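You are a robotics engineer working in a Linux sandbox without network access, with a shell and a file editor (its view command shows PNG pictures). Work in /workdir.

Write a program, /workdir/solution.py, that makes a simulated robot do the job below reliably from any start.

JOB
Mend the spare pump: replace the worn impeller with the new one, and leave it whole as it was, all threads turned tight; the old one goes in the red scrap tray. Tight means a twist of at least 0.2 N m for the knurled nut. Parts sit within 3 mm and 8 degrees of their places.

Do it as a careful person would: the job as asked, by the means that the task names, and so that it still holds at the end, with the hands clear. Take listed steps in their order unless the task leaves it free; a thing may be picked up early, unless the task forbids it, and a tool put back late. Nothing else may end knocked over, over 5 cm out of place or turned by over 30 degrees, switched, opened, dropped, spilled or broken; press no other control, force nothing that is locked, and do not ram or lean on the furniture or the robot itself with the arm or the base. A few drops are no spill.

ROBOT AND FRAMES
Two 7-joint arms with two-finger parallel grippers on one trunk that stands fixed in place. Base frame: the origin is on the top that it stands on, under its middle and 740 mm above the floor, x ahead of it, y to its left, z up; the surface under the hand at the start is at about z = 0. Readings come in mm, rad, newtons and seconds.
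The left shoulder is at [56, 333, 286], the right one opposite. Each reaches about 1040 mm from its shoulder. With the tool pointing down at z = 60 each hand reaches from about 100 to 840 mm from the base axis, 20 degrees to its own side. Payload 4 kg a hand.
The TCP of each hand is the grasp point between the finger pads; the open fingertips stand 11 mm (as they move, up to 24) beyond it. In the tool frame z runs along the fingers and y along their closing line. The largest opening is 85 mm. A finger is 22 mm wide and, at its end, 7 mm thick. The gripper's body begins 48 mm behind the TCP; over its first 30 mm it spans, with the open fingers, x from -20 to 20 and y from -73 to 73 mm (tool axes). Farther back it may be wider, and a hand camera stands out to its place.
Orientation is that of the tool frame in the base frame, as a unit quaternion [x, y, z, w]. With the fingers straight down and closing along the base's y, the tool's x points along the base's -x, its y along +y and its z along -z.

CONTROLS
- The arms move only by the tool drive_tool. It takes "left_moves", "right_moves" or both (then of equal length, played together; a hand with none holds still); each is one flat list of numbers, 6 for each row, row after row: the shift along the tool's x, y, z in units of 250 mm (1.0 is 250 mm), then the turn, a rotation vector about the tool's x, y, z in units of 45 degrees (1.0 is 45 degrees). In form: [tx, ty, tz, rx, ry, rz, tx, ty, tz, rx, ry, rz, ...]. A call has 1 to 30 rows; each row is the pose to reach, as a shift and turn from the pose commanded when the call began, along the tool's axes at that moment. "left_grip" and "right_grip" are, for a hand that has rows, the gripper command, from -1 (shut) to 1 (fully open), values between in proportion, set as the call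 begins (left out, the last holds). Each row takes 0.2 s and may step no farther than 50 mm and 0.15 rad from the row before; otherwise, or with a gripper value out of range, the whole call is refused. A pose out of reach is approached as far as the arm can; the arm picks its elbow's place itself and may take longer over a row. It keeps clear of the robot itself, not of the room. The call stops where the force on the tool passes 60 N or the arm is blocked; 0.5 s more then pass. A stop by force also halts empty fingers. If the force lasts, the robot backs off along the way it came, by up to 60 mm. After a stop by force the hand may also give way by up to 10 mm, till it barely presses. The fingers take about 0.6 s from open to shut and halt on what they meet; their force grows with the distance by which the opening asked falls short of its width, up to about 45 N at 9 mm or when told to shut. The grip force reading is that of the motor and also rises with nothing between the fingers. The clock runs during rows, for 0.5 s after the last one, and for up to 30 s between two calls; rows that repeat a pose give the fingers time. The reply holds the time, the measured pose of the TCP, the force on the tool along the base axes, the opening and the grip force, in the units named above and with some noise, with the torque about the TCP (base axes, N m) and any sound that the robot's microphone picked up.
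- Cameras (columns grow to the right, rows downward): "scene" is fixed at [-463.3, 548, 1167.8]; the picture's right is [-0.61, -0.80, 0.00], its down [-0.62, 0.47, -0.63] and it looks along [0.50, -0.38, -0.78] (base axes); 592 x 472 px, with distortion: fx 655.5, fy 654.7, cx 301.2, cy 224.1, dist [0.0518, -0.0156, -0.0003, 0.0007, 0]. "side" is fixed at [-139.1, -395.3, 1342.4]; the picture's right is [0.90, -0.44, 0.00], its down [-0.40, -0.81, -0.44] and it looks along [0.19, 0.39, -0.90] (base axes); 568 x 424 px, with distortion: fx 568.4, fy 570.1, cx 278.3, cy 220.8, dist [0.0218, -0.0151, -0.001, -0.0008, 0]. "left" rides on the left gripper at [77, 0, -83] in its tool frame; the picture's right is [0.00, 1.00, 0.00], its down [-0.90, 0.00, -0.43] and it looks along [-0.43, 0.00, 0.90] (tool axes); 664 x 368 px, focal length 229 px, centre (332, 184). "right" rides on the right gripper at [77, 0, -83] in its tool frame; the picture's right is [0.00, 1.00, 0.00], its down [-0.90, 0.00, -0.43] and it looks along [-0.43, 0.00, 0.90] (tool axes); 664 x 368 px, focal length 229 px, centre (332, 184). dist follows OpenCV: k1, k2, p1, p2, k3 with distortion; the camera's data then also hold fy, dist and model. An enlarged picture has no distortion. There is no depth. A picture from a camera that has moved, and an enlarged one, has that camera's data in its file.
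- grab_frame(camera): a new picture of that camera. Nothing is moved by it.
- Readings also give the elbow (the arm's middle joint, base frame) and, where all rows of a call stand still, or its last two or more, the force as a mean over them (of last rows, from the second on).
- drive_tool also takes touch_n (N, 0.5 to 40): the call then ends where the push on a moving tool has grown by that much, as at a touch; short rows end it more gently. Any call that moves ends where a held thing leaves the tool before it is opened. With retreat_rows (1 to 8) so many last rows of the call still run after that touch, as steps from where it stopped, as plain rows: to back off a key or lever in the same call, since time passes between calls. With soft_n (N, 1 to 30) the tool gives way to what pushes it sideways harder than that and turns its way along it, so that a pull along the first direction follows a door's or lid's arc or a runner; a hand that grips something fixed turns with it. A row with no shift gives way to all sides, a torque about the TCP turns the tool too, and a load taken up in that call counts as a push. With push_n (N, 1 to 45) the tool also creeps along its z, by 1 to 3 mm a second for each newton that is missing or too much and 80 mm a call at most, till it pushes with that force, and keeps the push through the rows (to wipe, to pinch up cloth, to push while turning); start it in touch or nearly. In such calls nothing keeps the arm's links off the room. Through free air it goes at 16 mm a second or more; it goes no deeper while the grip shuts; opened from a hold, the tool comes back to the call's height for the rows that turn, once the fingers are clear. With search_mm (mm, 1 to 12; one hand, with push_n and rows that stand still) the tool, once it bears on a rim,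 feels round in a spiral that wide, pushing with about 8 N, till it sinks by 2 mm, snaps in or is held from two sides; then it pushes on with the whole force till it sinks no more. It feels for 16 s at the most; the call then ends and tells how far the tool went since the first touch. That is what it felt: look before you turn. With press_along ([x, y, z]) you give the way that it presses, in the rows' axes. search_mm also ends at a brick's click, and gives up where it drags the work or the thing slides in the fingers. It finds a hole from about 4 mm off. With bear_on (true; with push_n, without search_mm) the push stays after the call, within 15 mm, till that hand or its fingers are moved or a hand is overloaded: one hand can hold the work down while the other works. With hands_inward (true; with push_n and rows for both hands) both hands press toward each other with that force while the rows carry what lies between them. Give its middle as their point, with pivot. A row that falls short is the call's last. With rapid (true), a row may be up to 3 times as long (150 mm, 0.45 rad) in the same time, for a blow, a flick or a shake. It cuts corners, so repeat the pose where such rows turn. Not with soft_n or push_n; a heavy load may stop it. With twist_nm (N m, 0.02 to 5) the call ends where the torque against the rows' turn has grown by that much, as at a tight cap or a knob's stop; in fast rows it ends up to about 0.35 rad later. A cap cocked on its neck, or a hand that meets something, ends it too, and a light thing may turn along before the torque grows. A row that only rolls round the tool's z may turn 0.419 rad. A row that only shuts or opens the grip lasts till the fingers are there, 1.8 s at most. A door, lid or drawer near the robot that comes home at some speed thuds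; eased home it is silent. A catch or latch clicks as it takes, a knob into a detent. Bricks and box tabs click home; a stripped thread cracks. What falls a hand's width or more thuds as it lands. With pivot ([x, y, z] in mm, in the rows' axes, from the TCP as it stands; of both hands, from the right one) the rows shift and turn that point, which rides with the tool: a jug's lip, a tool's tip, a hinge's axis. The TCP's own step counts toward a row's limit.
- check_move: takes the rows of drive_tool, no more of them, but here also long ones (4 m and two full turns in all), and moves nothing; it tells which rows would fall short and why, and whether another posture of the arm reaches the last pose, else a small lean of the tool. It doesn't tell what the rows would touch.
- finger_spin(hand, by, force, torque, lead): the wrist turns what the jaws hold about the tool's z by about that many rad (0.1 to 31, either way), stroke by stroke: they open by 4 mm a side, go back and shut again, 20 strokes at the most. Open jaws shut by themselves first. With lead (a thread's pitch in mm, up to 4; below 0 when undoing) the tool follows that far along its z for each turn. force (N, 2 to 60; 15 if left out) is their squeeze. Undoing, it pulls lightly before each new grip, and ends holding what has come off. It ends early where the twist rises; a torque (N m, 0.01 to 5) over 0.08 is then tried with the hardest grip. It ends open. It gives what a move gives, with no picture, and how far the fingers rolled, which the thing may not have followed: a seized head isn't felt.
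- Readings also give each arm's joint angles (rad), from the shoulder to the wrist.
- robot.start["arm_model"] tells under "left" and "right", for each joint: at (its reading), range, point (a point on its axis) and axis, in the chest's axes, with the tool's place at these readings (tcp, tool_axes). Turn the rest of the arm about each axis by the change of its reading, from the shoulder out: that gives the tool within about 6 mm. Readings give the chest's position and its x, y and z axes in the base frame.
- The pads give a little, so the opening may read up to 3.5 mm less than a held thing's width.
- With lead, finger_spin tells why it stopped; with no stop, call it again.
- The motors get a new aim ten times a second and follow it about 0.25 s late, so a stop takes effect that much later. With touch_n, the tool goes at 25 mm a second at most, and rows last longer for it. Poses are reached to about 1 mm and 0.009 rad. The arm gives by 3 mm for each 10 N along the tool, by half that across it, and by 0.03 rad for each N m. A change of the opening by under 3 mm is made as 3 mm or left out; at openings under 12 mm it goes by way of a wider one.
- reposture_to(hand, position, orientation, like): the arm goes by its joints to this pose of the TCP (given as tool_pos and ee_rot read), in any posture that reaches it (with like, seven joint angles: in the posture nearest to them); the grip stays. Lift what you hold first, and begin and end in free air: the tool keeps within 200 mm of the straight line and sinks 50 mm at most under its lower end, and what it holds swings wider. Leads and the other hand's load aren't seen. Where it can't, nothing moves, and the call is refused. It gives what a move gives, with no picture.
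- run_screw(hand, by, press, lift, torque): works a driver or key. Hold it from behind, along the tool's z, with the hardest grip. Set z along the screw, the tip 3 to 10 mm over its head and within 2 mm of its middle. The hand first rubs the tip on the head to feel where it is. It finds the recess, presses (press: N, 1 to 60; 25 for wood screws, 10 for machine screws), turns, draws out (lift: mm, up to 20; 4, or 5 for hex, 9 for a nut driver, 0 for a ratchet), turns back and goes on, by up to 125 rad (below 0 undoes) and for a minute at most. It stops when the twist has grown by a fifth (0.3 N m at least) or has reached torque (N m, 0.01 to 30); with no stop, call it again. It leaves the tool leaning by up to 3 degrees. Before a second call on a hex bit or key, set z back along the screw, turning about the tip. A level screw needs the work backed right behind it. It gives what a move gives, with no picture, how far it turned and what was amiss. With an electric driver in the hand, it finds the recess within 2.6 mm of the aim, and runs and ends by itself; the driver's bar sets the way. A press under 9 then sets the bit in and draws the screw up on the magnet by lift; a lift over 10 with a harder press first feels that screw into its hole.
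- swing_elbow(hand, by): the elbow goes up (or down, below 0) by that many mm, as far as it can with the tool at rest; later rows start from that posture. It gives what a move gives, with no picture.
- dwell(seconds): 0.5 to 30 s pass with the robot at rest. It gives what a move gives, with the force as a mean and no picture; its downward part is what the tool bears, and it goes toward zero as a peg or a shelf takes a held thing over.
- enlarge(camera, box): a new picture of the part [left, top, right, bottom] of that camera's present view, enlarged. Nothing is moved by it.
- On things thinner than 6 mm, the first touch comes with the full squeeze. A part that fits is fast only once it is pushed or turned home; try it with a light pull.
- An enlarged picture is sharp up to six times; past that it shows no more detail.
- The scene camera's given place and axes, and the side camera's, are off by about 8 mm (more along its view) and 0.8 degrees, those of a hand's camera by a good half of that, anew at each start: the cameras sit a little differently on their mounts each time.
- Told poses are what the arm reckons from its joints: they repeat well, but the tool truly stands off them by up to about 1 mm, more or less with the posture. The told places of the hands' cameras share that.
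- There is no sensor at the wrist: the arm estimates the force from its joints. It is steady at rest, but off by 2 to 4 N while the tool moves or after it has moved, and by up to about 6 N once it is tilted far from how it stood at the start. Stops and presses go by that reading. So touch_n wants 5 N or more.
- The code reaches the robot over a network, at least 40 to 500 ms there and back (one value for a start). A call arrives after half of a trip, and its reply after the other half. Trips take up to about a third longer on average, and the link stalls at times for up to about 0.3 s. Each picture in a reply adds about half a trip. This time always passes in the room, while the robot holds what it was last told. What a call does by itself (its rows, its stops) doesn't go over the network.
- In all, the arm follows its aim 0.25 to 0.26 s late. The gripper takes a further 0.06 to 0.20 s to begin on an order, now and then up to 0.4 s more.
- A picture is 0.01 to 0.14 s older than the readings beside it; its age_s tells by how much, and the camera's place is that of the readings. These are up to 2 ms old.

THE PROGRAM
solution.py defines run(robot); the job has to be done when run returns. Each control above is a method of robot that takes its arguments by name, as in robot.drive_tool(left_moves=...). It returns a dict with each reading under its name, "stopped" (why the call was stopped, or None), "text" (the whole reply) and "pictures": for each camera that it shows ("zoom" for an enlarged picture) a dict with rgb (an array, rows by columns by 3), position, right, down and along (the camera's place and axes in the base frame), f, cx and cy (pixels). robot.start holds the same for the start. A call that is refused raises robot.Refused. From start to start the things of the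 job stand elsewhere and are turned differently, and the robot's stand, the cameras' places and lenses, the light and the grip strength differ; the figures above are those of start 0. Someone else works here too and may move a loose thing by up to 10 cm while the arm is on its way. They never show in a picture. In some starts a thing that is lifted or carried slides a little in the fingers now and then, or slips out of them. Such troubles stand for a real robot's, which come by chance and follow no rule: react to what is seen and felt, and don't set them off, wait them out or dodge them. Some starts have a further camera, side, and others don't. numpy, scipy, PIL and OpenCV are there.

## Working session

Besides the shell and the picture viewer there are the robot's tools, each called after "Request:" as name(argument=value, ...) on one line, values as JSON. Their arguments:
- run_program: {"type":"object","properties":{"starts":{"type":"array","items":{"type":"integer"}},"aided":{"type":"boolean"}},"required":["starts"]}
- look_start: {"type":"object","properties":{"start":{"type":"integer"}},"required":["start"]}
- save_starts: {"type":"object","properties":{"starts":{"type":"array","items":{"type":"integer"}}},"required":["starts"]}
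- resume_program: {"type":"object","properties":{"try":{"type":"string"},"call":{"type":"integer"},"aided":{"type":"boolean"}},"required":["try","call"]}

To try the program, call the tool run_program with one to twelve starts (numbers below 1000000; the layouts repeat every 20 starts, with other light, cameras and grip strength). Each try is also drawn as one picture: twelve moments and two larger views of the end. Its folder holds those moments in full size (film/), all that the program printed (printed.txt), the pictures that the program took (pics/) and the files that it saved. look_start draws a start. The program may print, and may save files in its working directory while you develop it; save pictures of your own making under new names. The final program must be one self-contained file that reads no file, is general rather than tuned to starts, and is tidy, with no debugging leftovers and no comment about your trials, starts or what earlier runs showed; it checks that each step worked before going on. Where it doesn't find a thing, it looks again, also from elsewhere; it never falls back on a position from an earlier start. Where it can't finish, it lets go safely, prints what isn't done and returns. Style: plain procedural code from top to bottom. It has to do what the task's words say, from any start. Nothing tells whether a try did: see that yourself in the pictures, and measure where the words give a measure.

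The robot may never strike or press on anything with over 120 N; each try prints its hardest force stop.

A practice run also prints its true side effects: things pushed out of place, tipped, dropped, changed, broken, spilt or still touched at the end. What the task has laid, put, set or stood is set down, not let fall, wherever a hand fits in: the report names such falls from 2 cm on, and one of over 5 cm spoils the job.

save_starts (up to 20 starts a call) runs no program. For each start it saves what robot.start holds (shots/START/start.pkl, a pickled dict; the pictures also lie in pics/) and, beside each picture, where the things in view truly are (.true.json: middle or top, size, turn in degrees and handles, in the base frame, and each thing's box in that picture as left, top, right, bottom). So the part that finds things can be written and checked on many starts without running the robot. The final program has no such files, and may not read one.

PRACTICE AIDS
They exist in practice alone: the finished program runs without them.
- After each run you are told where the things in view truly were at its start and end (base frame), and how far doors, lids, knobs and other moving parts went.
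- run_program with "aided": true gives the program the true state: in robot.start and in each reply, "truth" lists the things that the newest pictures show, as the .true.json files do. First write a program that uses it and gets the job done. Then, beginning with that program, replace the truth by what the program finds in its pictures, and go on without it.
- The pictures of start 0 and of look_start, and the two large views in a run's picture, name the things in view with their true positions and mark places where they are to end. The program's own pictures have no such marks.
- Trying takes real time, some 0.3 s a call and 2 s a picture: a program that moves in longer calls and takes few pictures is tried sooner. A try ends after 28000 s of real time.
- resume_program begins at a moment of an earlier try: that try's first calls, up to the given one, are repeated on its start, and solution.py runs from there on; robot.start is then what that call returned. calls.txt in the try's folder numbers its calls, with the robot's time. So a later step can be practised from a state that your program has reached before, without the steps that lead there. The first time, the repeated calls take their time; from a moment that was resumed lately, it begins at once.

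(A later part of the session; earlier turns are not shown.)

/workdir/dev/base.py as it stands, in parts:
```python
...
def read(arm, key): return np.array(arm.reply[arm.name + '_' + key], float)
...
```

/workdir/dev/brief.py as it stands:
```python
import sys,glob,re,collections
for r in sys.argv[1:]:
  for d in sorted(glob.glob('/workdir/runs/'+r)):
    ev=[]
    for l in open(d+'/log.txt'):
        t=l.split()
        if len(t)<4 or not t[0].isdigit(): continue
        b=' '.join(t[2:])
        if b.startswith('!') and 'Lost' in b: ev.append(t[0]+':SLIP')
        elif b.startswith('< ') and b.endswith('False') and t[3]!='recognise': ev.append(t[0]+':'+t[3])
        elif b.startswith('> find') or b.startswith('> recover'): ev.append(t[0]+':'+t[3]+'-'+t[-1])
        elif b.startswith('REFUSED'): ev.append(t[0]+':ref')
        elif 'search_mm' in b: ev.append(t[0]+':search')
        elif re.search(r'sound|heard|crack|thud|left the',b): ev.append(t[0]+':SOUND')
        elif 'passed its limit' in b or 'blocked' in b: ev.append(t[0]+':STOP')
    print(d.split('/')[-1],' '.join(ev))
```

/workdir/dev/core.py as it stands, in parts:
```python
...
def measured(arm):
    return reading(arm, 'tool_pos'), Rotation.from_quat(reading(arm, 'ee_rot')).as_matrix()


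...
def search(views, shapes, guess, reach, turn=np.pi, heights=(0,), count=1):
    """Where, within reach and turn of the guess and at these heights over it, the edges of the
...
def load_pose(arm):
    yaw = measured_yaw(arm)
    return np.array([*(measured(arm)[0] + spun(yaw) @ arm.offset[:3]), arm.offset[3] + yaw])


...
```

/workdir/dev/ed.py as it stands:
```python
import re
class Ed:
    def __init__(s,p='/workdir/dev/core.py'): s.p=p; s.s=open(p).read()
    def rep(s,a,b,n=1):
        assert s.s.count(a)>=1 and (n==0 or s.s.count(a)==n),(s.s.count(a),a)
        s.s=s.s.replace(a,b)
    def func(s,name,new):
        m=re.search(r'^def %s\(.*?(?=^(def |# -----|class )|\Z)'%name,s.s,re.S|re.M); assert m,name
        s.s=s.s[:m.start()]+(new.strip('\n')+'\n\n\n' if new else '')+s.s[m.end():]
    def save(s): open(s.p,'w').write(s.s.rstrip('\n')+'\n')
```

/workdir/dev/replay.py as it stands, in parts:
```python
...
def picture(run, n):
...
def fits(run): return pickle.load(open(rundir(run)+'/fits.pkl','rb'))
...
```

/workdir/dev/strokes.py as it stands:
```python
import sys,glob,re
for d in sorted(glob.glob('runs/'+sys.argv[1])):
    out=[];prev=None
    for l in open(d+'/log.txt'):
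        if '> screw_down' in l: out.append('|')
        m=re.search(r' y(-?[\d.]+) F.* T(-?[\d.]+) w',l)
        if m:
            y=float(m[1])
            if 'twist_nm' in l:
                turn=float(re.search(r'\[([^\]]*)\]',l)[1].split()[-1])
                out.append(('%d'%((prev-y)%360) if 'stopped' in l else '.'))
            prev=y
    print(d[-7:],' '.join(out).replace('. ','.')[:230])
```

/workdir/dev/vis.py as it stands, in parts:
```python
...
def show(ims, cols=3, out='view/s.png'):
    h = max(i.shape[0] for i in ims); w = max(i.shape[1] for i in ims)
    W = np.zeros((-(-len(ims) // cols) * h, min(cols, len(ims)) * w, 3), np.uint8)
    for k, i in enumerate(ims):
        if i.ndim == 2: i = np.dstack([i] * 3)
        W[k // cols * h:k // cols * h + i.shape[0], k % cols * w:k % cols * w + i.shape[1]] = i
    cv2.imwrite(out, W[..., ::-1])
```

Request:
run_program(starts=[172,173,174,175,176,177,178,179,180,181,182,183], aided=true)

```text
start 172: the program ran to its end; ended at 1956 s after 848 calls; force stops 0; side effects: none; picture: runs/046_start172/film.png
truly, at the start (base frame, mm): new impeller middle [292.0, 443.0, 13.0], turned 56.0 degrees; wear plate middle [210.0, 250.0, 53.0], turned -90.0 degrees; pump cover middle [200.0, 250.0, 66.0], turned -90.0 degrees; knurled nut middle [237.0, 203.0, 63.0], turned -90.0 degrees; knurled nut middle [237.0, 297.0, 63.0], turned -90.0 degrees; knurled nut middle [156.0, 250.0, 63.0], turned -90.0 degrees; worn impeller middle [210.0, 250.0, 45.0], turned -90.0 degrees; red scrap tray top [190.0, -20.0, 4.0], turned -90.0 degrees; leaflet middle [521.0, 168.0, 133.0], turned -93.0 degrees; scrap tray middle [190.0, -20.0, 15.0], turned -90.0 degrees; parts box middle [560.0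, 690.0, 58.0], turned -85.0 degrees
truly, at the end (base frame, mm): new impeller middle [210.0, 250.0, 45.0], turned -90.0 degrees; wear plate middle [211.0, 250.0, 53.0], turned -90.0 degrees; pump cover middle [216.0, 241.0, 66.0], turned 30.0 degrees; knurled nut middle [237.0, 203.0, 63.0], turned -11.0 degrees; knurled nut middle [237.0, 297.0, 63.0], turned -72.0 degrees; knurled nut middle [156.0, 250.0, 63.0], turned -162.0 degrees; worn impeller middle [192.0, -19.0, 17.0], turned -98.0 degrees; red scrap tray top [190.0, -20.0, 4.0], turned -90.0 degrees
The pump is mended.
calls 847 clock 1956.3

start 173: the program ran to its end; ended at 1213 s after 657 calls; force stops 0; side effects: none; picture: runs/046_start173/film.png
truly, at the start (base frame, mm): new impeller middle [357.0, 330.0, 13.0], turned 176.0 degrees; wear plate middle [210.0, 50.0, 53.0], turned -90.0 degrees; pump cover middle [200.0, 50.0, 66.0], turned -90.0 degrees; knurled nut middle [237.0, 3.0, 63.0], turned -90.0 degrees; knurled nut middle [237.0, 97.0, 63.0], turned -90.0 degrees; knurled nut middle [156.0, 50.0, 63.0], turned -90.0 degrees; worn impeller middle [210.0, 50.0, 45.0], turned -90.0 degrees; red scrap tray top [190.0, -220.0, 4.0], turned -90.0 degrees; parts box middle [560.0, 490.0, 58.0], turned -85.0 degrees; leaflet middle [502.0, 42.0, 133.0], turned -98.0 degrees; scrap tray middle [190.0, -220.0, 15.0], turned -90.0 degrees
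truly, at the end (base frame, mm): new impeller middle [210.0, 49.0, 45.0], turned 90.0 degrees; wear plate middle [211.0, 49.0, 53.0], turned -90.0 degrees; pump cover middle [201.0, 49.0, 66.0], turned -90.0 degrees; knurled nut middle [237.0, 3.0, 63.0], turned 10.0 degrees; knurled nut middle [237.0, 97.0, 63.0], turned 11.0 degrees; knurled nut middle [156.0, 50.0, 63.0], turned -2.0 degrees; worn impeller middle [191.0, -223.0, 17.0], turned -105.0 degrees; red scrap tray top [190.0, -220.0, 4.0], turned -90.0 degrees
The pump is mended.
calls 657 clock 1212.9

start 174: the program ran to its end; ended at 1322 s after 707 calls; force stops 0; side effects: none; picture: runs/046_start174/film.png
truly, at the start (base frame, mm): new impeller middle [266.0, 219.0, 13.0], turned -166.0 degrees; wear plate middle [210.0, 50.0, 53.0], turned -90.0 degrees; pump cover middle [200.0, 50.0, 66.0], turned -90.0 degrees; knurled nut middle [237.0, 3.0, 63.0], turned -90.0 degrees; knurled nut middle [237.0, 97.0, 63.0], turned -90.0 degrees; knurled nut middle [156.0, 50.0, 63.0], turned -90.0 degrees; worn impeller middle [210.0, 50.0, 45.0], turned -90.0 degrees; red scrap tray top [190.0, -220.0, 4.0], turned -90.0 degrees; leaflet middle [500.0, -39.0, 133.0], turned -99.0 degrees; parts box middle [560.0, 490.0, 58.0], turned -85.0 degrees; scrap tray middle [190.0, -220.0, 15.0], turned -90.0 degrees
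truly, at the end (base frame, mm): new impeller middle [210.0, 50.0, 45.0], turned 180.0 degrees; wear plate middle [210.0, 50.0, 53.0], turned -90.0 degrees; pump cover middle [200.0, 49.0, 66.0], turned -90.0 degrees; knurled nut middle [237.0, 3.0, 63.0], turned -85.0 degrees; knurled nut middle [237.0, 97.0, 63.0], turned 1.0 degrees; knurled nut middle [156.0, 50.0, 63.0], turned 0.0 degrees; worn impeller middle [190.0, -223.0, 17.0], turned -105.0 degrees; red scrap tray top [190.0, -220.0, 4.0], turned -90.0 degrees
The pump is mended.
calls 707 clock 1321.8

start 175: the program ran to its end; ended at 1208 s after 666 calls; force stops 0; side effects: none; picture: runs/046_start175/film.png
truly, at the start (base frame, mm): new impeller middle [330.0, 382.0, 13.0], turned 144.0 degrees; wear plate middle [210.0, 50.0, 53.0], turned -90.0 degrees; pump cover middle [200.0, 50.0, 66.0], turned -90.0 degrees; knurled nut middle [237.0, 3.0, 63.0], turned -90.0 degrees; knurled nut middle [237.0, 97.0, 63.0], turned -90.0 degrees; knurled nut middle [156.0, 50.0, 63.0], turned -90.0 degrees; worn impeller middle [210.0, 50.0, 45.0], turned -90.0 degrees; red scrap tray top [190.0, -220.0, 4.0], turned -90.0 degrees; leaflet middle [533.0, 21.0, 133.0], turned -95.0 degrees; parts box middle [560.0, 490.0, 58.0], turned -85.0 degrees; scrap tray middle [190.0, -220.0, 15.0], turned -90.0 degrees
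truly, at the end (base frame, mm): new impeller middle [210.0, 50.0, 45.0], turned 90.0 degrees; wear plate middle [210.0, 50.0, 53.0], turned -90.0 degrees; pump cover middle [201.0, 50.0, 66.0], turned -90.0 degrees; knurled nut middle [237.0, 3.0, 63.0], turned 0.0 degrees; knurled nut middle [237.0, 97.0, 63.0], turned -14.0 degrees; knurled nut middle [156.0, 50.0, 63.0], turned 2.0 degrees; worn impeller middle [191.0, -223.0, 17.0], turned -105.0 degrees; red scrap tray top [190.0, -220.0, 4.0], turned -90.0 degrees
The pump is mended.
calls 666 clock 1208.0

start 176: the program ran to its end; ended at 1817 s after 810 calls; force stops 0; side effects: none; picture: runs/046_start176/film.png
truly, at the start (base frame, mm): new impeller middle [291.0, 234.0, 13.0], turned 106.0 degrees; wear plate middle [210.0, 50.0, 53.0], turned -90.0 degrees; pump cover middle [200.0, 50.0, 66.0], turned -90.0 degrees; knurled nut middle [237.0, 3.0, 63.0], turned -90.0 degrees; knurled nut middle [237.0, 97.0, 63.0], turned -90.0 degrees; knurled nut middle [156.0, 50.0, 63.0], turned -90.0 degrees; worn impeller middle [210.0, 50.0, 45.0], turned -90.0 degrees; red scrap tray top [190.0, -220.0, 4.0], turned -90.0 degrees; leaflet middle [489.0, 32.0, 133.0], turned -88.0 degrees; scrap tray middle [190.0, -220.0, 15.0], turned -90.0 degrees; parts box middle [560.0, 490.0, 58.0], turned -85.0 degrees; thread tape middle [570.0, -430.0, 8.0], turned -90.0 degrees
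truly, at the end (base frame, mm): new impeller middle [210.0, 50.0, 45.0], turned 180.0 degrees; wear plate middle [210.0, 50.0, 53.0], turned -86.0 degrees; pump cover middle [201.0, 50.0, 66.0], turned -90.0 degrees; knurled nut middle [237.0, 3.0, 63.0], turned 8.0 degrees; knurled nut middle [237.0, 97.0, 63.0], turned -13.0 degrees; knurled nut middle [156.0, 50.0, 63.0], turned -32.0 degrees; worn impeller middle [190.0, -224.0, 17.0], turned -105.0 degrees; red scrap tray top [190.0, -223.0, 4.0], turned -89.0 degrees
The pump is mended.
calls 809 clock 1817.3

start 177: the program ran to its end; ended at 1230 s after 687 calls; force stops 0; side effects: none; picture: runs/046_start177/film.png
truly, at the start (base frame, mm): new impeller middle [268.0, 204.0, 13.0], turned 56.0 degrees; wear plate middle [210.0, 50.0, 53.0], turned -90.0 degrees; pump cover middle [200.0, 50.0, 66.0], turned -90.0 degrees; knurled nut middle [237.0, 3.0, 63.0], turned -90.0 degrees; knurled nut middle [237.0, 97.0, 63.0], turned -90.0 degrees; knurled nut middle [156.0, 50.0, 63.0], turned -90.0 degrees; worn impeller middle [210.0, 50.0, 45.0], turned -90.0 degrees; red scrap tray top [190.0, -220.0, 4.0], turned -90.0 degrees; leaflet middle [495.0, -21.0, 133.0], turned -93.0 degrees; parts box middle [560.0, 490.0, 58.0], turned -85.0 degrees; scrap tray middle [190.0, -220.0, 15.0], turned -90.0 degrees
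truly, at the end (base frame, mm): new impeller middle [210.0, 50.0, 45.0], turned 90.0 degrees; wear plate middle [210.0, 50.0, 53.0], turned -90.0 degrees; pump cover middle [200.0, 50.0, 66.0], turned -90.0 degrees; knurled nut middle [237.0, 3.0, 63.0], turned -4.0 degrees; knurled nut middle [237.0, 97.0, 63.0], turned 4.0 degrees; knurled nut middle [156.0, 50.0, 63.0], turned -4.0 degrees; worn impeller middle [189.0, -220.0, 17.0], turned -105.0 degrees; red scrap tray top [190.0, -220.0, 4.0], turned -90.0 degrees
The pump is mended.
calls 687 clock 1229.7

start 178: the program ran to its end; ended at 1271 s after 666 calls; force stops 0; side effects: none; picture: runs/046_start178/film.png
truly, at the start (base frame, mm): new impeller middle [75.0, 158.0, 13.0], turned -65.0 degrees; wear plate middle [210.0, 50.0, 53.0], turned -90.0 degrees; pump cover middle [200.0, 50.0, 66.0], turned -90.0 degrees; knurled nut middle [237.0, 3.0, 63.0], turned -90.0 degrees; knurled nut middle [237.0, 97.0, 63.0], turned -90.0 degrees; knurled nut middle [156.0, 50.0, 63.0], turned -90.0 degrees; worn impeller middle [210.0, 50.0, 45.0], turned -90.0 degrees; red scrap tray top [190.0, -220.0, 4.0], turned -90.0 degrees; leaflet middle [537.0, 182.0, 133.0], turned -89.0 degrees; parts box middle [560.0, 490.0, 58.0], turned -85.0 degrees; scrap tray middle [190.0, -220.0, 15.0], turned -90.0 degrees
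truly, at the end (base frame, mm): new impeller middle [209.0, 49.0, 45.0], turned -90.0 degrees; wear plate middle [210.0, 50.0, 53.0], turned -96.0 degrees; pump cover middle [200.0, 51.0, 66.0], turned -90.0 degrees; knurled nut middle [237.0, 3.0, 63.0], turned 50.0 degrees; knurled nut middle [237.0, 97.0, 63.0], turned -3.0 degrees; knurled nut middle [156.0, 50.0, 63.0], turned 60.0 degrees; worn impeller middle [192.0, -222.0, 17.0], turned -105.0 degrees; red scrap tray top [190.0, -220.0, 4.0], turned -90.0 degrees
The pump is mended.
calls 666 clock 1270.4

start 179: the program ran to its end; ended at 1261 s after 663 calls; force stops 0; side effects: none; picture: runs/046_start179/film.png
truly, at the start (base frame, mm): new impeller middle [248.0, 205.0, 13.0], turned 180.0 degrees; wear plate middle [210.0, 50.0, 53.0], turned -90.0 degrees; pump cover middle [200.0, 50.0, 66.0], turned -90.0 degrees; knurled nut middle [237.0, 3.0, 63.0], turned -90.0 degrees; knurled nut middle [237.0, 97.0, 63.0], turned -90.0 degrees; knurled nut middle [156.0, 50.0, 63.0], turned -90.0 degrees; worn impeller middle [210.0, 50.0, 45.0], turned -90.0 degrees; red scrap tray top [190.0, -220.0, 4.0], turned -90.0 degrees; leaflet middle [493.0, 66.0, 133.0], turned -79.0 degrees; scrap tray middle [190.0, -220.0, 15.0], turned -90.0 degrees; parts box middle [560.0, 490.0, 58.0], turned -85.0 degrees
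truly, at the end (base frame, mm): new impeller middle [210.0, 50.0, 45.0], turned 180.0 degrees; wear plate middle [210.0, 50.0, 53.0], turned -90.0 degrees; pump cover middle [201.0, 49.0, 66.0], turned -90.0 degrees; knurled nut middle [237.0, 3.0, 63.0], turned -5.0 degrees; knurled nut middle [237.0, 97.0, 63.0], turned 4.0 degrees; knurled nut middle [156.0, 50.0, 63.0], turned -1.0 degrees; worn impeller middle [191.0, -221.0, 17.0], turned -105.0 degrees; red scrap tray top [190.0, -220.0, 4.0], turned -90.0 degrees
The pump is mended.
calls 663 clock 1261.4

start 180: the program ran to its end; ended at 1236 s after 667 calls; force stops 0; side effects: none; picture: runs/046_start180/film.png
truly, at the start (base frame, mm): new impeller middle [48.0, 183.0, 13.0], turned 33.0 degrees; wear plate middle [210.0, 50.0, 53.0], turned -90.0 degrees; pump cover middle [200.0, 50.0, 66.0], turned -90.0 degrees; knurled nut middle [237.0, 3.0, 63.0], turned -90.0 degrees; knurled nut middle [237.0, 97.0, 63.0], turned -90.0 degrees; knurled nut middle [156.0, 50.0, 63.0], turned -90.0 degrees; worn impeller middle [210.0, 50.0, 45.0], turned -90.0 degrees; red scrap tray top [190.0, -220.0, 4.0], turned -90.0 degrees; leaflet middle [499.0, 138.0, 133.0], turned -86.0 degrees; scrap tray middle [190.0, -220.0, 15.0], turned -90.0 degrees; parts box middle [560.0, 490.0, 58.0], turned -85.0 degrees
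truly, at the end (base frame, mm): new impeller middle [210.0, 50.0, 45.0], turned 90.0 degrees; wear plate middle [211.0, 50.0, 53.0], turned -90.0 degrees; pump cover middle [200.0, 50.0, 66.0], turned -90.0 degrees; knurled nut middle [237.0, 3.0, 63.0], turned -146.0 degrees; knurled nut middle [237.0, 97.0, 63.0], turned 63.0 degrees; knurled nut middle [156.0, 50.0, 63.0], turned -2.0 degrees; worn impeller middle [192.0, -223.0, 17.0], turned -104.0 degrees; red scrap tray top [190.0, -220.0, 4.0], turned -90.0 degrees
The pump is mended.
calls 667 clock 1235.7

start 181: the program ran to its end; ended at 1491 s after 768 calls; force stops 0; side effects: none; picture: runs/046_start181/film.png
truly, at the start (base frame, mm): new impeller middle [51.0, 122.0, 13.0], turned -166.0 degrees; wear plate middle [160.0, 200.0, 53.0], turned -90.0 degrees; pump cover middle [150.0, 200.0, 66.0], turned -90.0 degrees; knurled nut middle [187.0, 153.0, 63.0], turned -90.0 degrees; knurled nut middle [187.0, 247.0, 63.0], turned -90.0 degrees; knurled nut middle [106.0, 200.0, 63.0], turned -90.0 degrees; worn impeller middle [160.0, 200.0, 45.0], turned -90.0 degrees; red scrap tray top [140.0, -70.0, 4.0], turned -90.0 degrees; parts box middle [510.0, 640.0, 58.0], turned -85.0 degrees; leaflet middle [462.0, 185.0, 133.0], turned -81.0 degrees; scrap tray middle [140.0, -70.0, 15.0], turned -90.0 degrees
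truly, at the end (base frame, mm): new impeller middle [160.0, 200.0, 45.0], turned 180.0 degrees; wear plate middle [160.0, 200.0, 53.0], turned -90.0 degrees; pump cover middle [151.0, 201.0, 66.0], turned -90.0 degrees; knurled nut middle [187.0, 153.0, 63.0], turned 25.0 degrees; knurled nut middle [187.0, 247.0, 63.0], turned -47.0 degrees; knurled nut middle [106.0, 200.0, 63.0], turned -158.0 degrees; worn impeller middle [140.0, -68.0, 17.0], turned -96.0 degrees; red scrap tray top [140.0, -70.0, 4.0], turned -90.0 degrees
The pump is mended.
calls 767 clock 1490.7

start 182: the program ran to its end; ended at 1449 s after 694 calls; force stops 0; side effects: none; picture: runs/046_start182/film.png
truly, at the start (base frame, mm): new impeller middle [205.0, 98.0, 13.0], turned -63.0 degrees; wear plate middle [260.0, -200.0, 53.0], turned -90.0 degrees; pump cover middle [250.0, -200.0, 66.0], turned -90.0 degrees; knurled nut middle [287.0, -247.0, 63.0], turned -90.0 degrees; knurled nut middle [287.0, -153.0, 63.0], turned -90.0 degrees; knurled nut middle [206.0, -200.0, 63.0], turned -90.0 degrees; worn impeller middle [260.0, -200.0, 45.0], turned -90.0 degrees; red scrap tray top [240.0, -470.0, 4.0], turned -90.0 degrees; leaflet middle [568.0, -264.0, 133.0], turned -100.0 degrees; thread tape middle [620.0, -680.0, 8.0], turned -90.0 degrees; parts box middle [610.0, 240.0, 58.0], turned -85.0 degrees; scrap tray middle [240.0, -470.0, 15.0], turned -90.0 degrees
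truly, at the end (base frame, mm): new impeller middle [260.0, -200.0, 45.0], turned -90.0 degrees; wear plate middle [260.0, -201.0, 53.0], turned -89.0 degrees; pump cover middle [250.0, -200.0, 66.0], turned -90.0 degrees; knurled nut middle [287.0, -247.0, 63.0], turned 5.0 degrees; knurled nut middle [287.0, -153.0, 63.0], turned -21.0 degrees; knurled nut middle [206.0, -200.0, 63.0], turned 0.0 degrees; worn impeller middle [249.0, -469.0, 17.0], turned -156.0 degrees; red scrap tray top [240.0, -470.0, 4.0], turned -90.0 degrees
The pump is mended.
calls 694 clock 1449.2

start 183: the program ran to its end; ended at 1515 s after 730 calls; force stops 0; side effects: none; picture: runs/046_start183/film.png
truly, at the start (base frame, mm): new impeller middle [142.0, 188.0, 13.0], turned 124.0 degrees; wear plate middle [210.0, 50.0, 53.0], turned -90.0 degrees; pump cover middle [200.0, 50.0, 66.0], turned -90.0 degrees; knurled nut middle [237.0, 3.0, 63.0], turned -90.0 degrees; knurled nut middle [237.0, 97.0, 63.0], turned -90.0 degrees; knurled nut middle [156.0, 50.0, 63.0], turned -90.0 degrees; red scrap tray top [190.0, -220.0, 4.0], turned -90.0 degrees; leaflet middle [520.0, -39.0, 133.0], turned -90.0 degrees; parts box middle [560.0, 490.0, 58.0], turned -85.0 degrees; scrap tray middle [190.0, -220.0, 15.0], turned -90.0 degrees
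truly, at the end (base frame, mm): new impeller middle [210.0, 50.0, 45.0], turned -180.0 degrees; wear plate middle [209.0, 50.0, 53.0], turned -90.0 degrees; pump cover middle [200.0, 50.0, 66.0], turned -90.0 degrees; knurled nut middle [237.0, 3.0, 63.0], turned 64.0 degrees; knurled nut middle [237.0, 97.0, 63.0], turned -29.0 degrees; knurled nut middle [156.0, 50.0, 63.0], turned -1.0 degrees; worn impeller middle [190.0, -223.0, 17.0], turned -105.0 degrees; red scrap tray top [190.0, -220.0, 4.0], turned -90.0 degrees
The pump is mended.
calls 730 clock 1515.1
```

```bash
cd /workdir; python dev/brief.py '046_*'; python dev/strokes.py '046_*' | cut -c1-200; grep -n "cover" runs/046_start172/log.txt | grep -v "z err" | cut -c1-170 | head -60
```

```text
046_start172 35:ref 53:find-tray 329:SOUND 329:SLIP 329:recover-cover 390:find-tray 530:search 595:SOUND 595:SLIP 595:recover-nut 779:search
046_start173 64:find-tray 333:find-tray 363:search
046_start174 25:find-impeller 73:find-tray 345:find-tray 401:SLIP 401:SLIP 401:recover-cover
046_start175 64:find-tray 325:find-tray 404:grip 408:SLIP 408:SLIP 408:recover-nut
046_start176 25:find-impeller 73:find-tray 215:SOUND 215:SLIP 215:recover-nut 229:ref 443:find-tray 472:search 530:grip 534:SLIP 534:SLIP 534:recover-nut
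046_start177 25:find-impeller 73:find-tray 345:find-tray
046_start178 64:find-tray 328:find-tray 382:search
046_start179 25:find-impeller 73:find-tray 343:find-tray 373:search
046_start180 64:find-tray 334:find-tray 438:search
046_start181 35:ref 54:find-tray 259:SOUND 259:SLIP 259:recover-nut 403:find-tray
046_start182 64:find-tray 374:find-tray 478:search
046_start183 64:find-tray 372:find-tray 427:search
tart172 | .......188 18 0 22 | ............151 15 13 13 | .......185 21 23 1
tart173 | .......219 1 5 1 | .......205 14 15 23 | .......209 15 15 15
tart174 | .......219 .4 3 4 | .......208 16 18 0 | .......217 3 0 22
tart175 | ........5 24 6 | .......203 12 14 16 | .......212 2 61 0
tart176 | .......206 20 18 2 | .......205 14 6 18 | .......200 12 3 17
tart177 | .....102 ..103 1 1 2 | .......208 2 3 19 | .......220 0 0 1
tart178 | .......194 5 7 7 | .......195 4 15 15 | .......195 4 10 7
tart179 | ........1 0 0 | .......242 18 21 18 | .......191 17 1 1
tart180 | .......195 1 1 4 | .......204 13 1 2 | ........1 57 0
tart181 | ............127 1 0 3 | ............115 10 1 12 | .......178 5 3 21
tart182 | ........12 13 13 | .......205 11 13 12 | .......203 11 15 12
tart183 | .......193 2 4 3 | .......206 15 3 18 | .......247 22 2 .24 .0 25 23
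93:  57  172.1   > free_place  pump cover 
384: 315  747.5  > take_off  pump cover
385: 315  747.5   > grip  right pump cover 0.0
391: 322  761.7    fit cover guess [211.5 250.6 48.0 0.1] -> [210.1 249.1 48.0 0.1] score 0.61  err [0.1 -0.9 -0.0 0.1] tilt 0
394: 325  766.5    fit cover guess [210.1 249.1 48.0 0.1] -> [210.3 249.1 48.0 0.1] score 0.59  err [0.3 -0.9 -0.0 0.1] tilt 0
401: 329  776.5    ! set_down Lost('the pump cover slipped out of the fingers')
402: 329  776.5   > recover  pump cover
404: 330  778.0    > locate  pump cover
408: 339  802.9     inspect pump cover [300.9 129.1] 1 -> 0.70 0.0 [303.8 129.7 0.0 0.1] true [303.8 131.6 -1.0 74.0] 2 13s
415: 348  852.8     inspect pump cover [303.8 129.7] 3 -> 0.71 0.0 [303.6 129.8 4.0 0.1] true [303.8 131.6 -1.0 74.0] 2 9s
626: 483 1094.1  > put_in  pump cover
627: 483 1094.1   > pick_up  pump cover [211.5 250.6 48.0 0.1]
628: 483 1094.1    > grip  right pump cover 0.0
631: 487 1100.6     fit cover guess [303.6 129.8 4.0 0.1] -> [303.5 130.4 4.0 -45.4] score 0.76  err [-0.3 -1.2 5.0 0.6] tilt 2
633: 489 1106.0     fit cover guess [303.5 130.4 4.0 -45.4] -> [303.3 130.4 4.0 -45.7] score 0.76  err [-0.5 -1.2 5.0 0.3] tilt 2
638: 491 1109.8   > insert  right pump cover
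645: 495 1114.1     fit cover guess [209.7 248.6 99.7 -0.1] -> [209.4 249.4 99.7 -0.1] score 0.58  err [-0.6 -0.2 4.7 -0.1] tilt 2
652: 497 1117.1     fit cover guess [210.3 249.1 78.0 -0.1] -> [209.9 248.8 78.0 -0.2] score 0.57  err [-1.1 -0.8 4.0 -0.2] tilt 2
787: 595 1340.3    > recover  knurled nut
```

```bash
cd /workdir; python dev/brief.py '033_*' | grep -c search; cd dev; python - <<'E'
from replay import *
ims=[]
for run,n in (('046_start172',348),('046_start172',345),('046_start172',487),('046_start172',322),('046_start173',None),('046_start172',846)):
    if n is None: n=[f['n'] for f in fits(run) if f['shape']=='COVER'][-1]
    im=picture(run,n)['rgb']; ims.append((255*(im/255.)**0.55).astype(np.uint8))
show(ims,3,'/workdir/view/s.png')
E
```

```text
7
```

View /workdir/view/s.png

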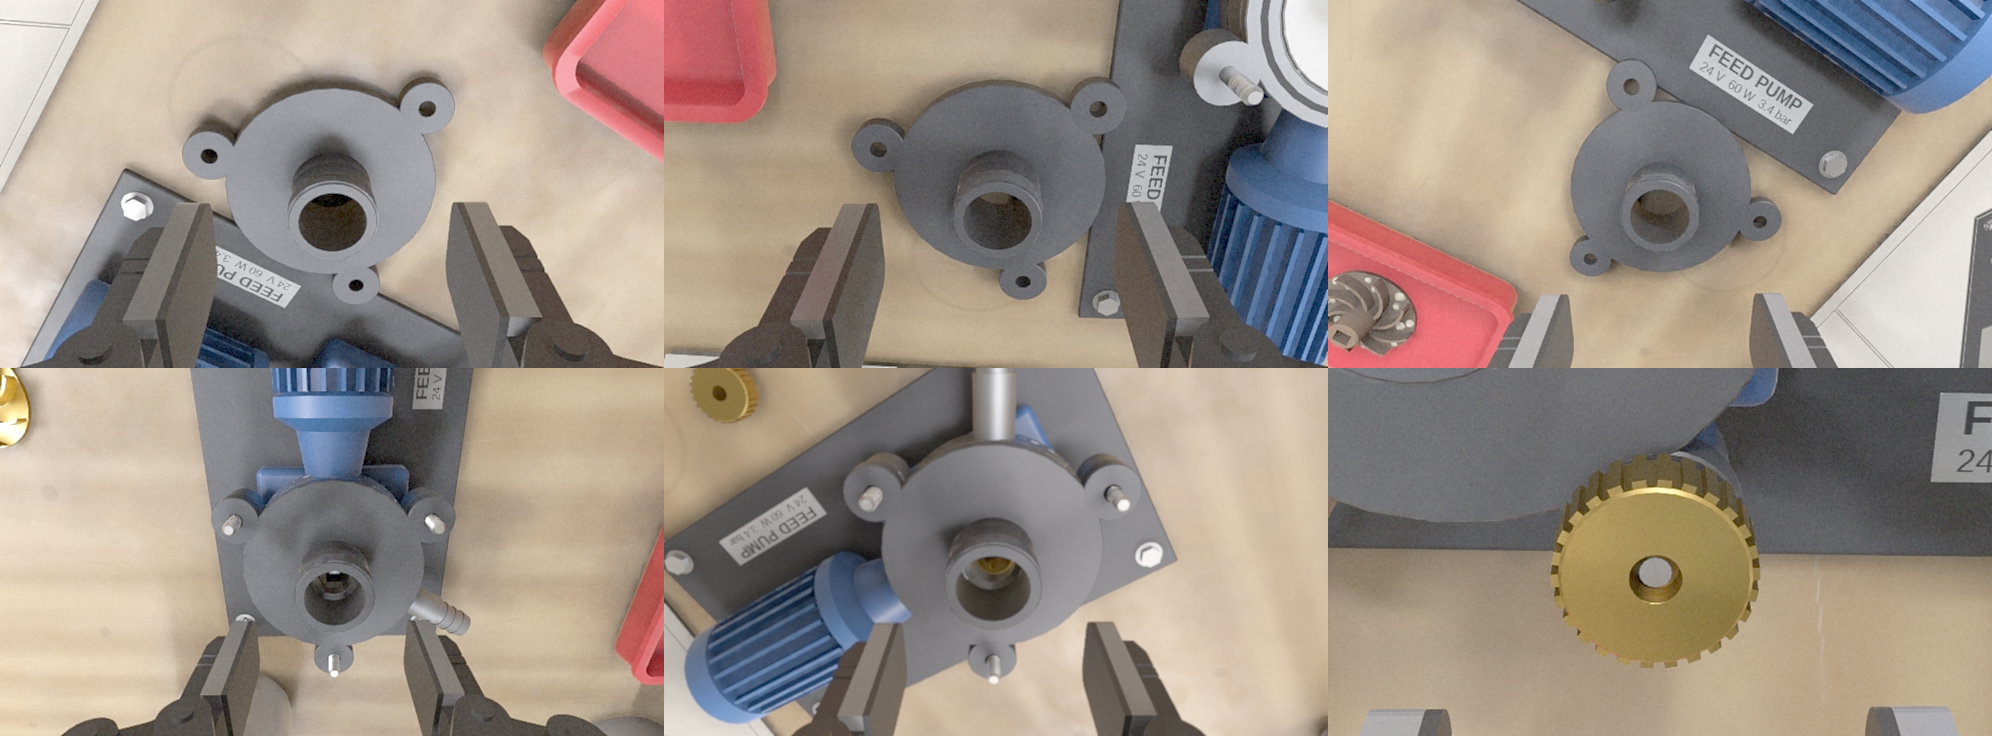

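```bash
cd /workdir/dev; python - <<'E'
from ed import Ed
e=Ed()
e.rep("""        part.pose[:3] = [*measured(arm)[0][:2], 0]
""","""        part.pose = load_pose(arm) * [1, 1, 0, 1]
""",1)
e.save()
E
cd ..; python - <<'E'
import glob,re,numpy as np
for d in sorted(glob.glob('runs/02[5-9]_*')+glob.glob('runs/03[0-3]_*')+glob.glob('runs/046_*')):
    try: L=open(d+'/log.txt').read().split('\n')
    except Exception: continue
    if any('DROP' in l for l in L): continue
    pump=None;last=None;ev=None
    for l in L:
        m=re.search(r'pump \[([-\d.]+) ([-\d.]+)',l)
        if m and 'mount' in l: pump=np.array([float(m[1]),float(m[2])])
        m=re.search(r'-> \[ *([-\d.]+) +([-\d.]+) +([-\d.]+)\] y',l)
        if m: last=np.array([float(x) for x in m.groups()]); kind=l.split()[4]
        if 'slipped' in l and (ev is None or ev[0]!=l.split()[0]):
            ev=[l.split()[0],re.search(r"the (.*) slipped",l)[1],last,kind,False]
        m=re.search(r'inspect .*-> 0\.[4-9].* true \[([-\d.]+) ([-\d.]+) ([-\d.]+) [-\d.]+\] (\S+)',l)
        if m and ev and not ev[4] and pump is not None:
            t=np.array([float(m[1]),float(m[2])]); ev[4]=True
            print(d[5:],ev[1][-8:],ev[3],'z%.0f from pump %.0f'%(ev[2][2],np.linalg.norm(ev[2][:2]-pump)),'travelled %.0f'%np.linalg.norm(t-ev[2][:2]),'z',m[3],'tilt',m[4])
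E
```

```text
025_start62 rled nut repos z135 from pump 131 travelled 180 z 56.0 tilt 0
026_start47 mp cover repos z346 from pump 224 travelled 42 z -34.0 tilt 58
026_start54 rled nut repos z130 from pump 50 travelled 31 z 56.0 tilt 0
026_start62 rled nut repos z132 from pump 150 travelled 4 z 0.0 tilt 0
028_start87 rled nut repos z136 from pump 139 travelled 95 z 4.0 tilt 180
031_start104 rled nut drive z138 from pump 133 travelled 6 z 0.0 tilt 0
031_start108 impeller repos z147 from pump 144 travelled 63 z -19.0 tilt 139
031_start109 ar plate repos z138 from pump 127 travelled 29 z 0.0 tilt 180
031_start110 rled nut repos z134 from pump 72 travelled 134 z 0.0 tilt 0
031_start111 impeller drive z78 from pump 471 travelled 2 z 0.0 tilt 0
031_start112 rled nut drive z138 from pump 180 travelled 18 z 0.0 tilt 180
031_start112 rled nut drive z138 from pump 181 travelled 34 z 0.0 tilt 180
033_start119 impeller repos z141 from pump 56 travelled 94 z -15.0 tilt 140
033_start121 impeller repos z139 from pump 18 travelled 7 z 36.0 tilt 37
046_start172 mp cover repos z139 from pump 151 travelled 4 z -1.0 tilt 2
046_start172 rled nut repos z145 from pump 60 travelled 109 z -4.0 tilt 90
046_start176 rled nut repos z136 from pump 89 travelled 133 z -5.0 tilt 90
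046_start181 rled nut repos z136 from pump 164 travelled 6 z 0.0 tilt 0
```

```bash
cd /workdir; cp dev/core.py dev/core_v11.py; cp dev/core.py solution.py; python -c "import solution"; awk 'length>120{print NR": "length}' solution.py; grep -n "open(\|pickle\|truth\|print(" solution.py; wc -l solution.py
```

```text
1411:            print(f'The {arm.name} hand could not be cleared: {trouble}')
1421:        print(f'Stopped: {trouble}')
1423:    print('Not done: ' + '; '.join(to_do) if to_do else 'The pump is mended.')
1423 solution.py
```

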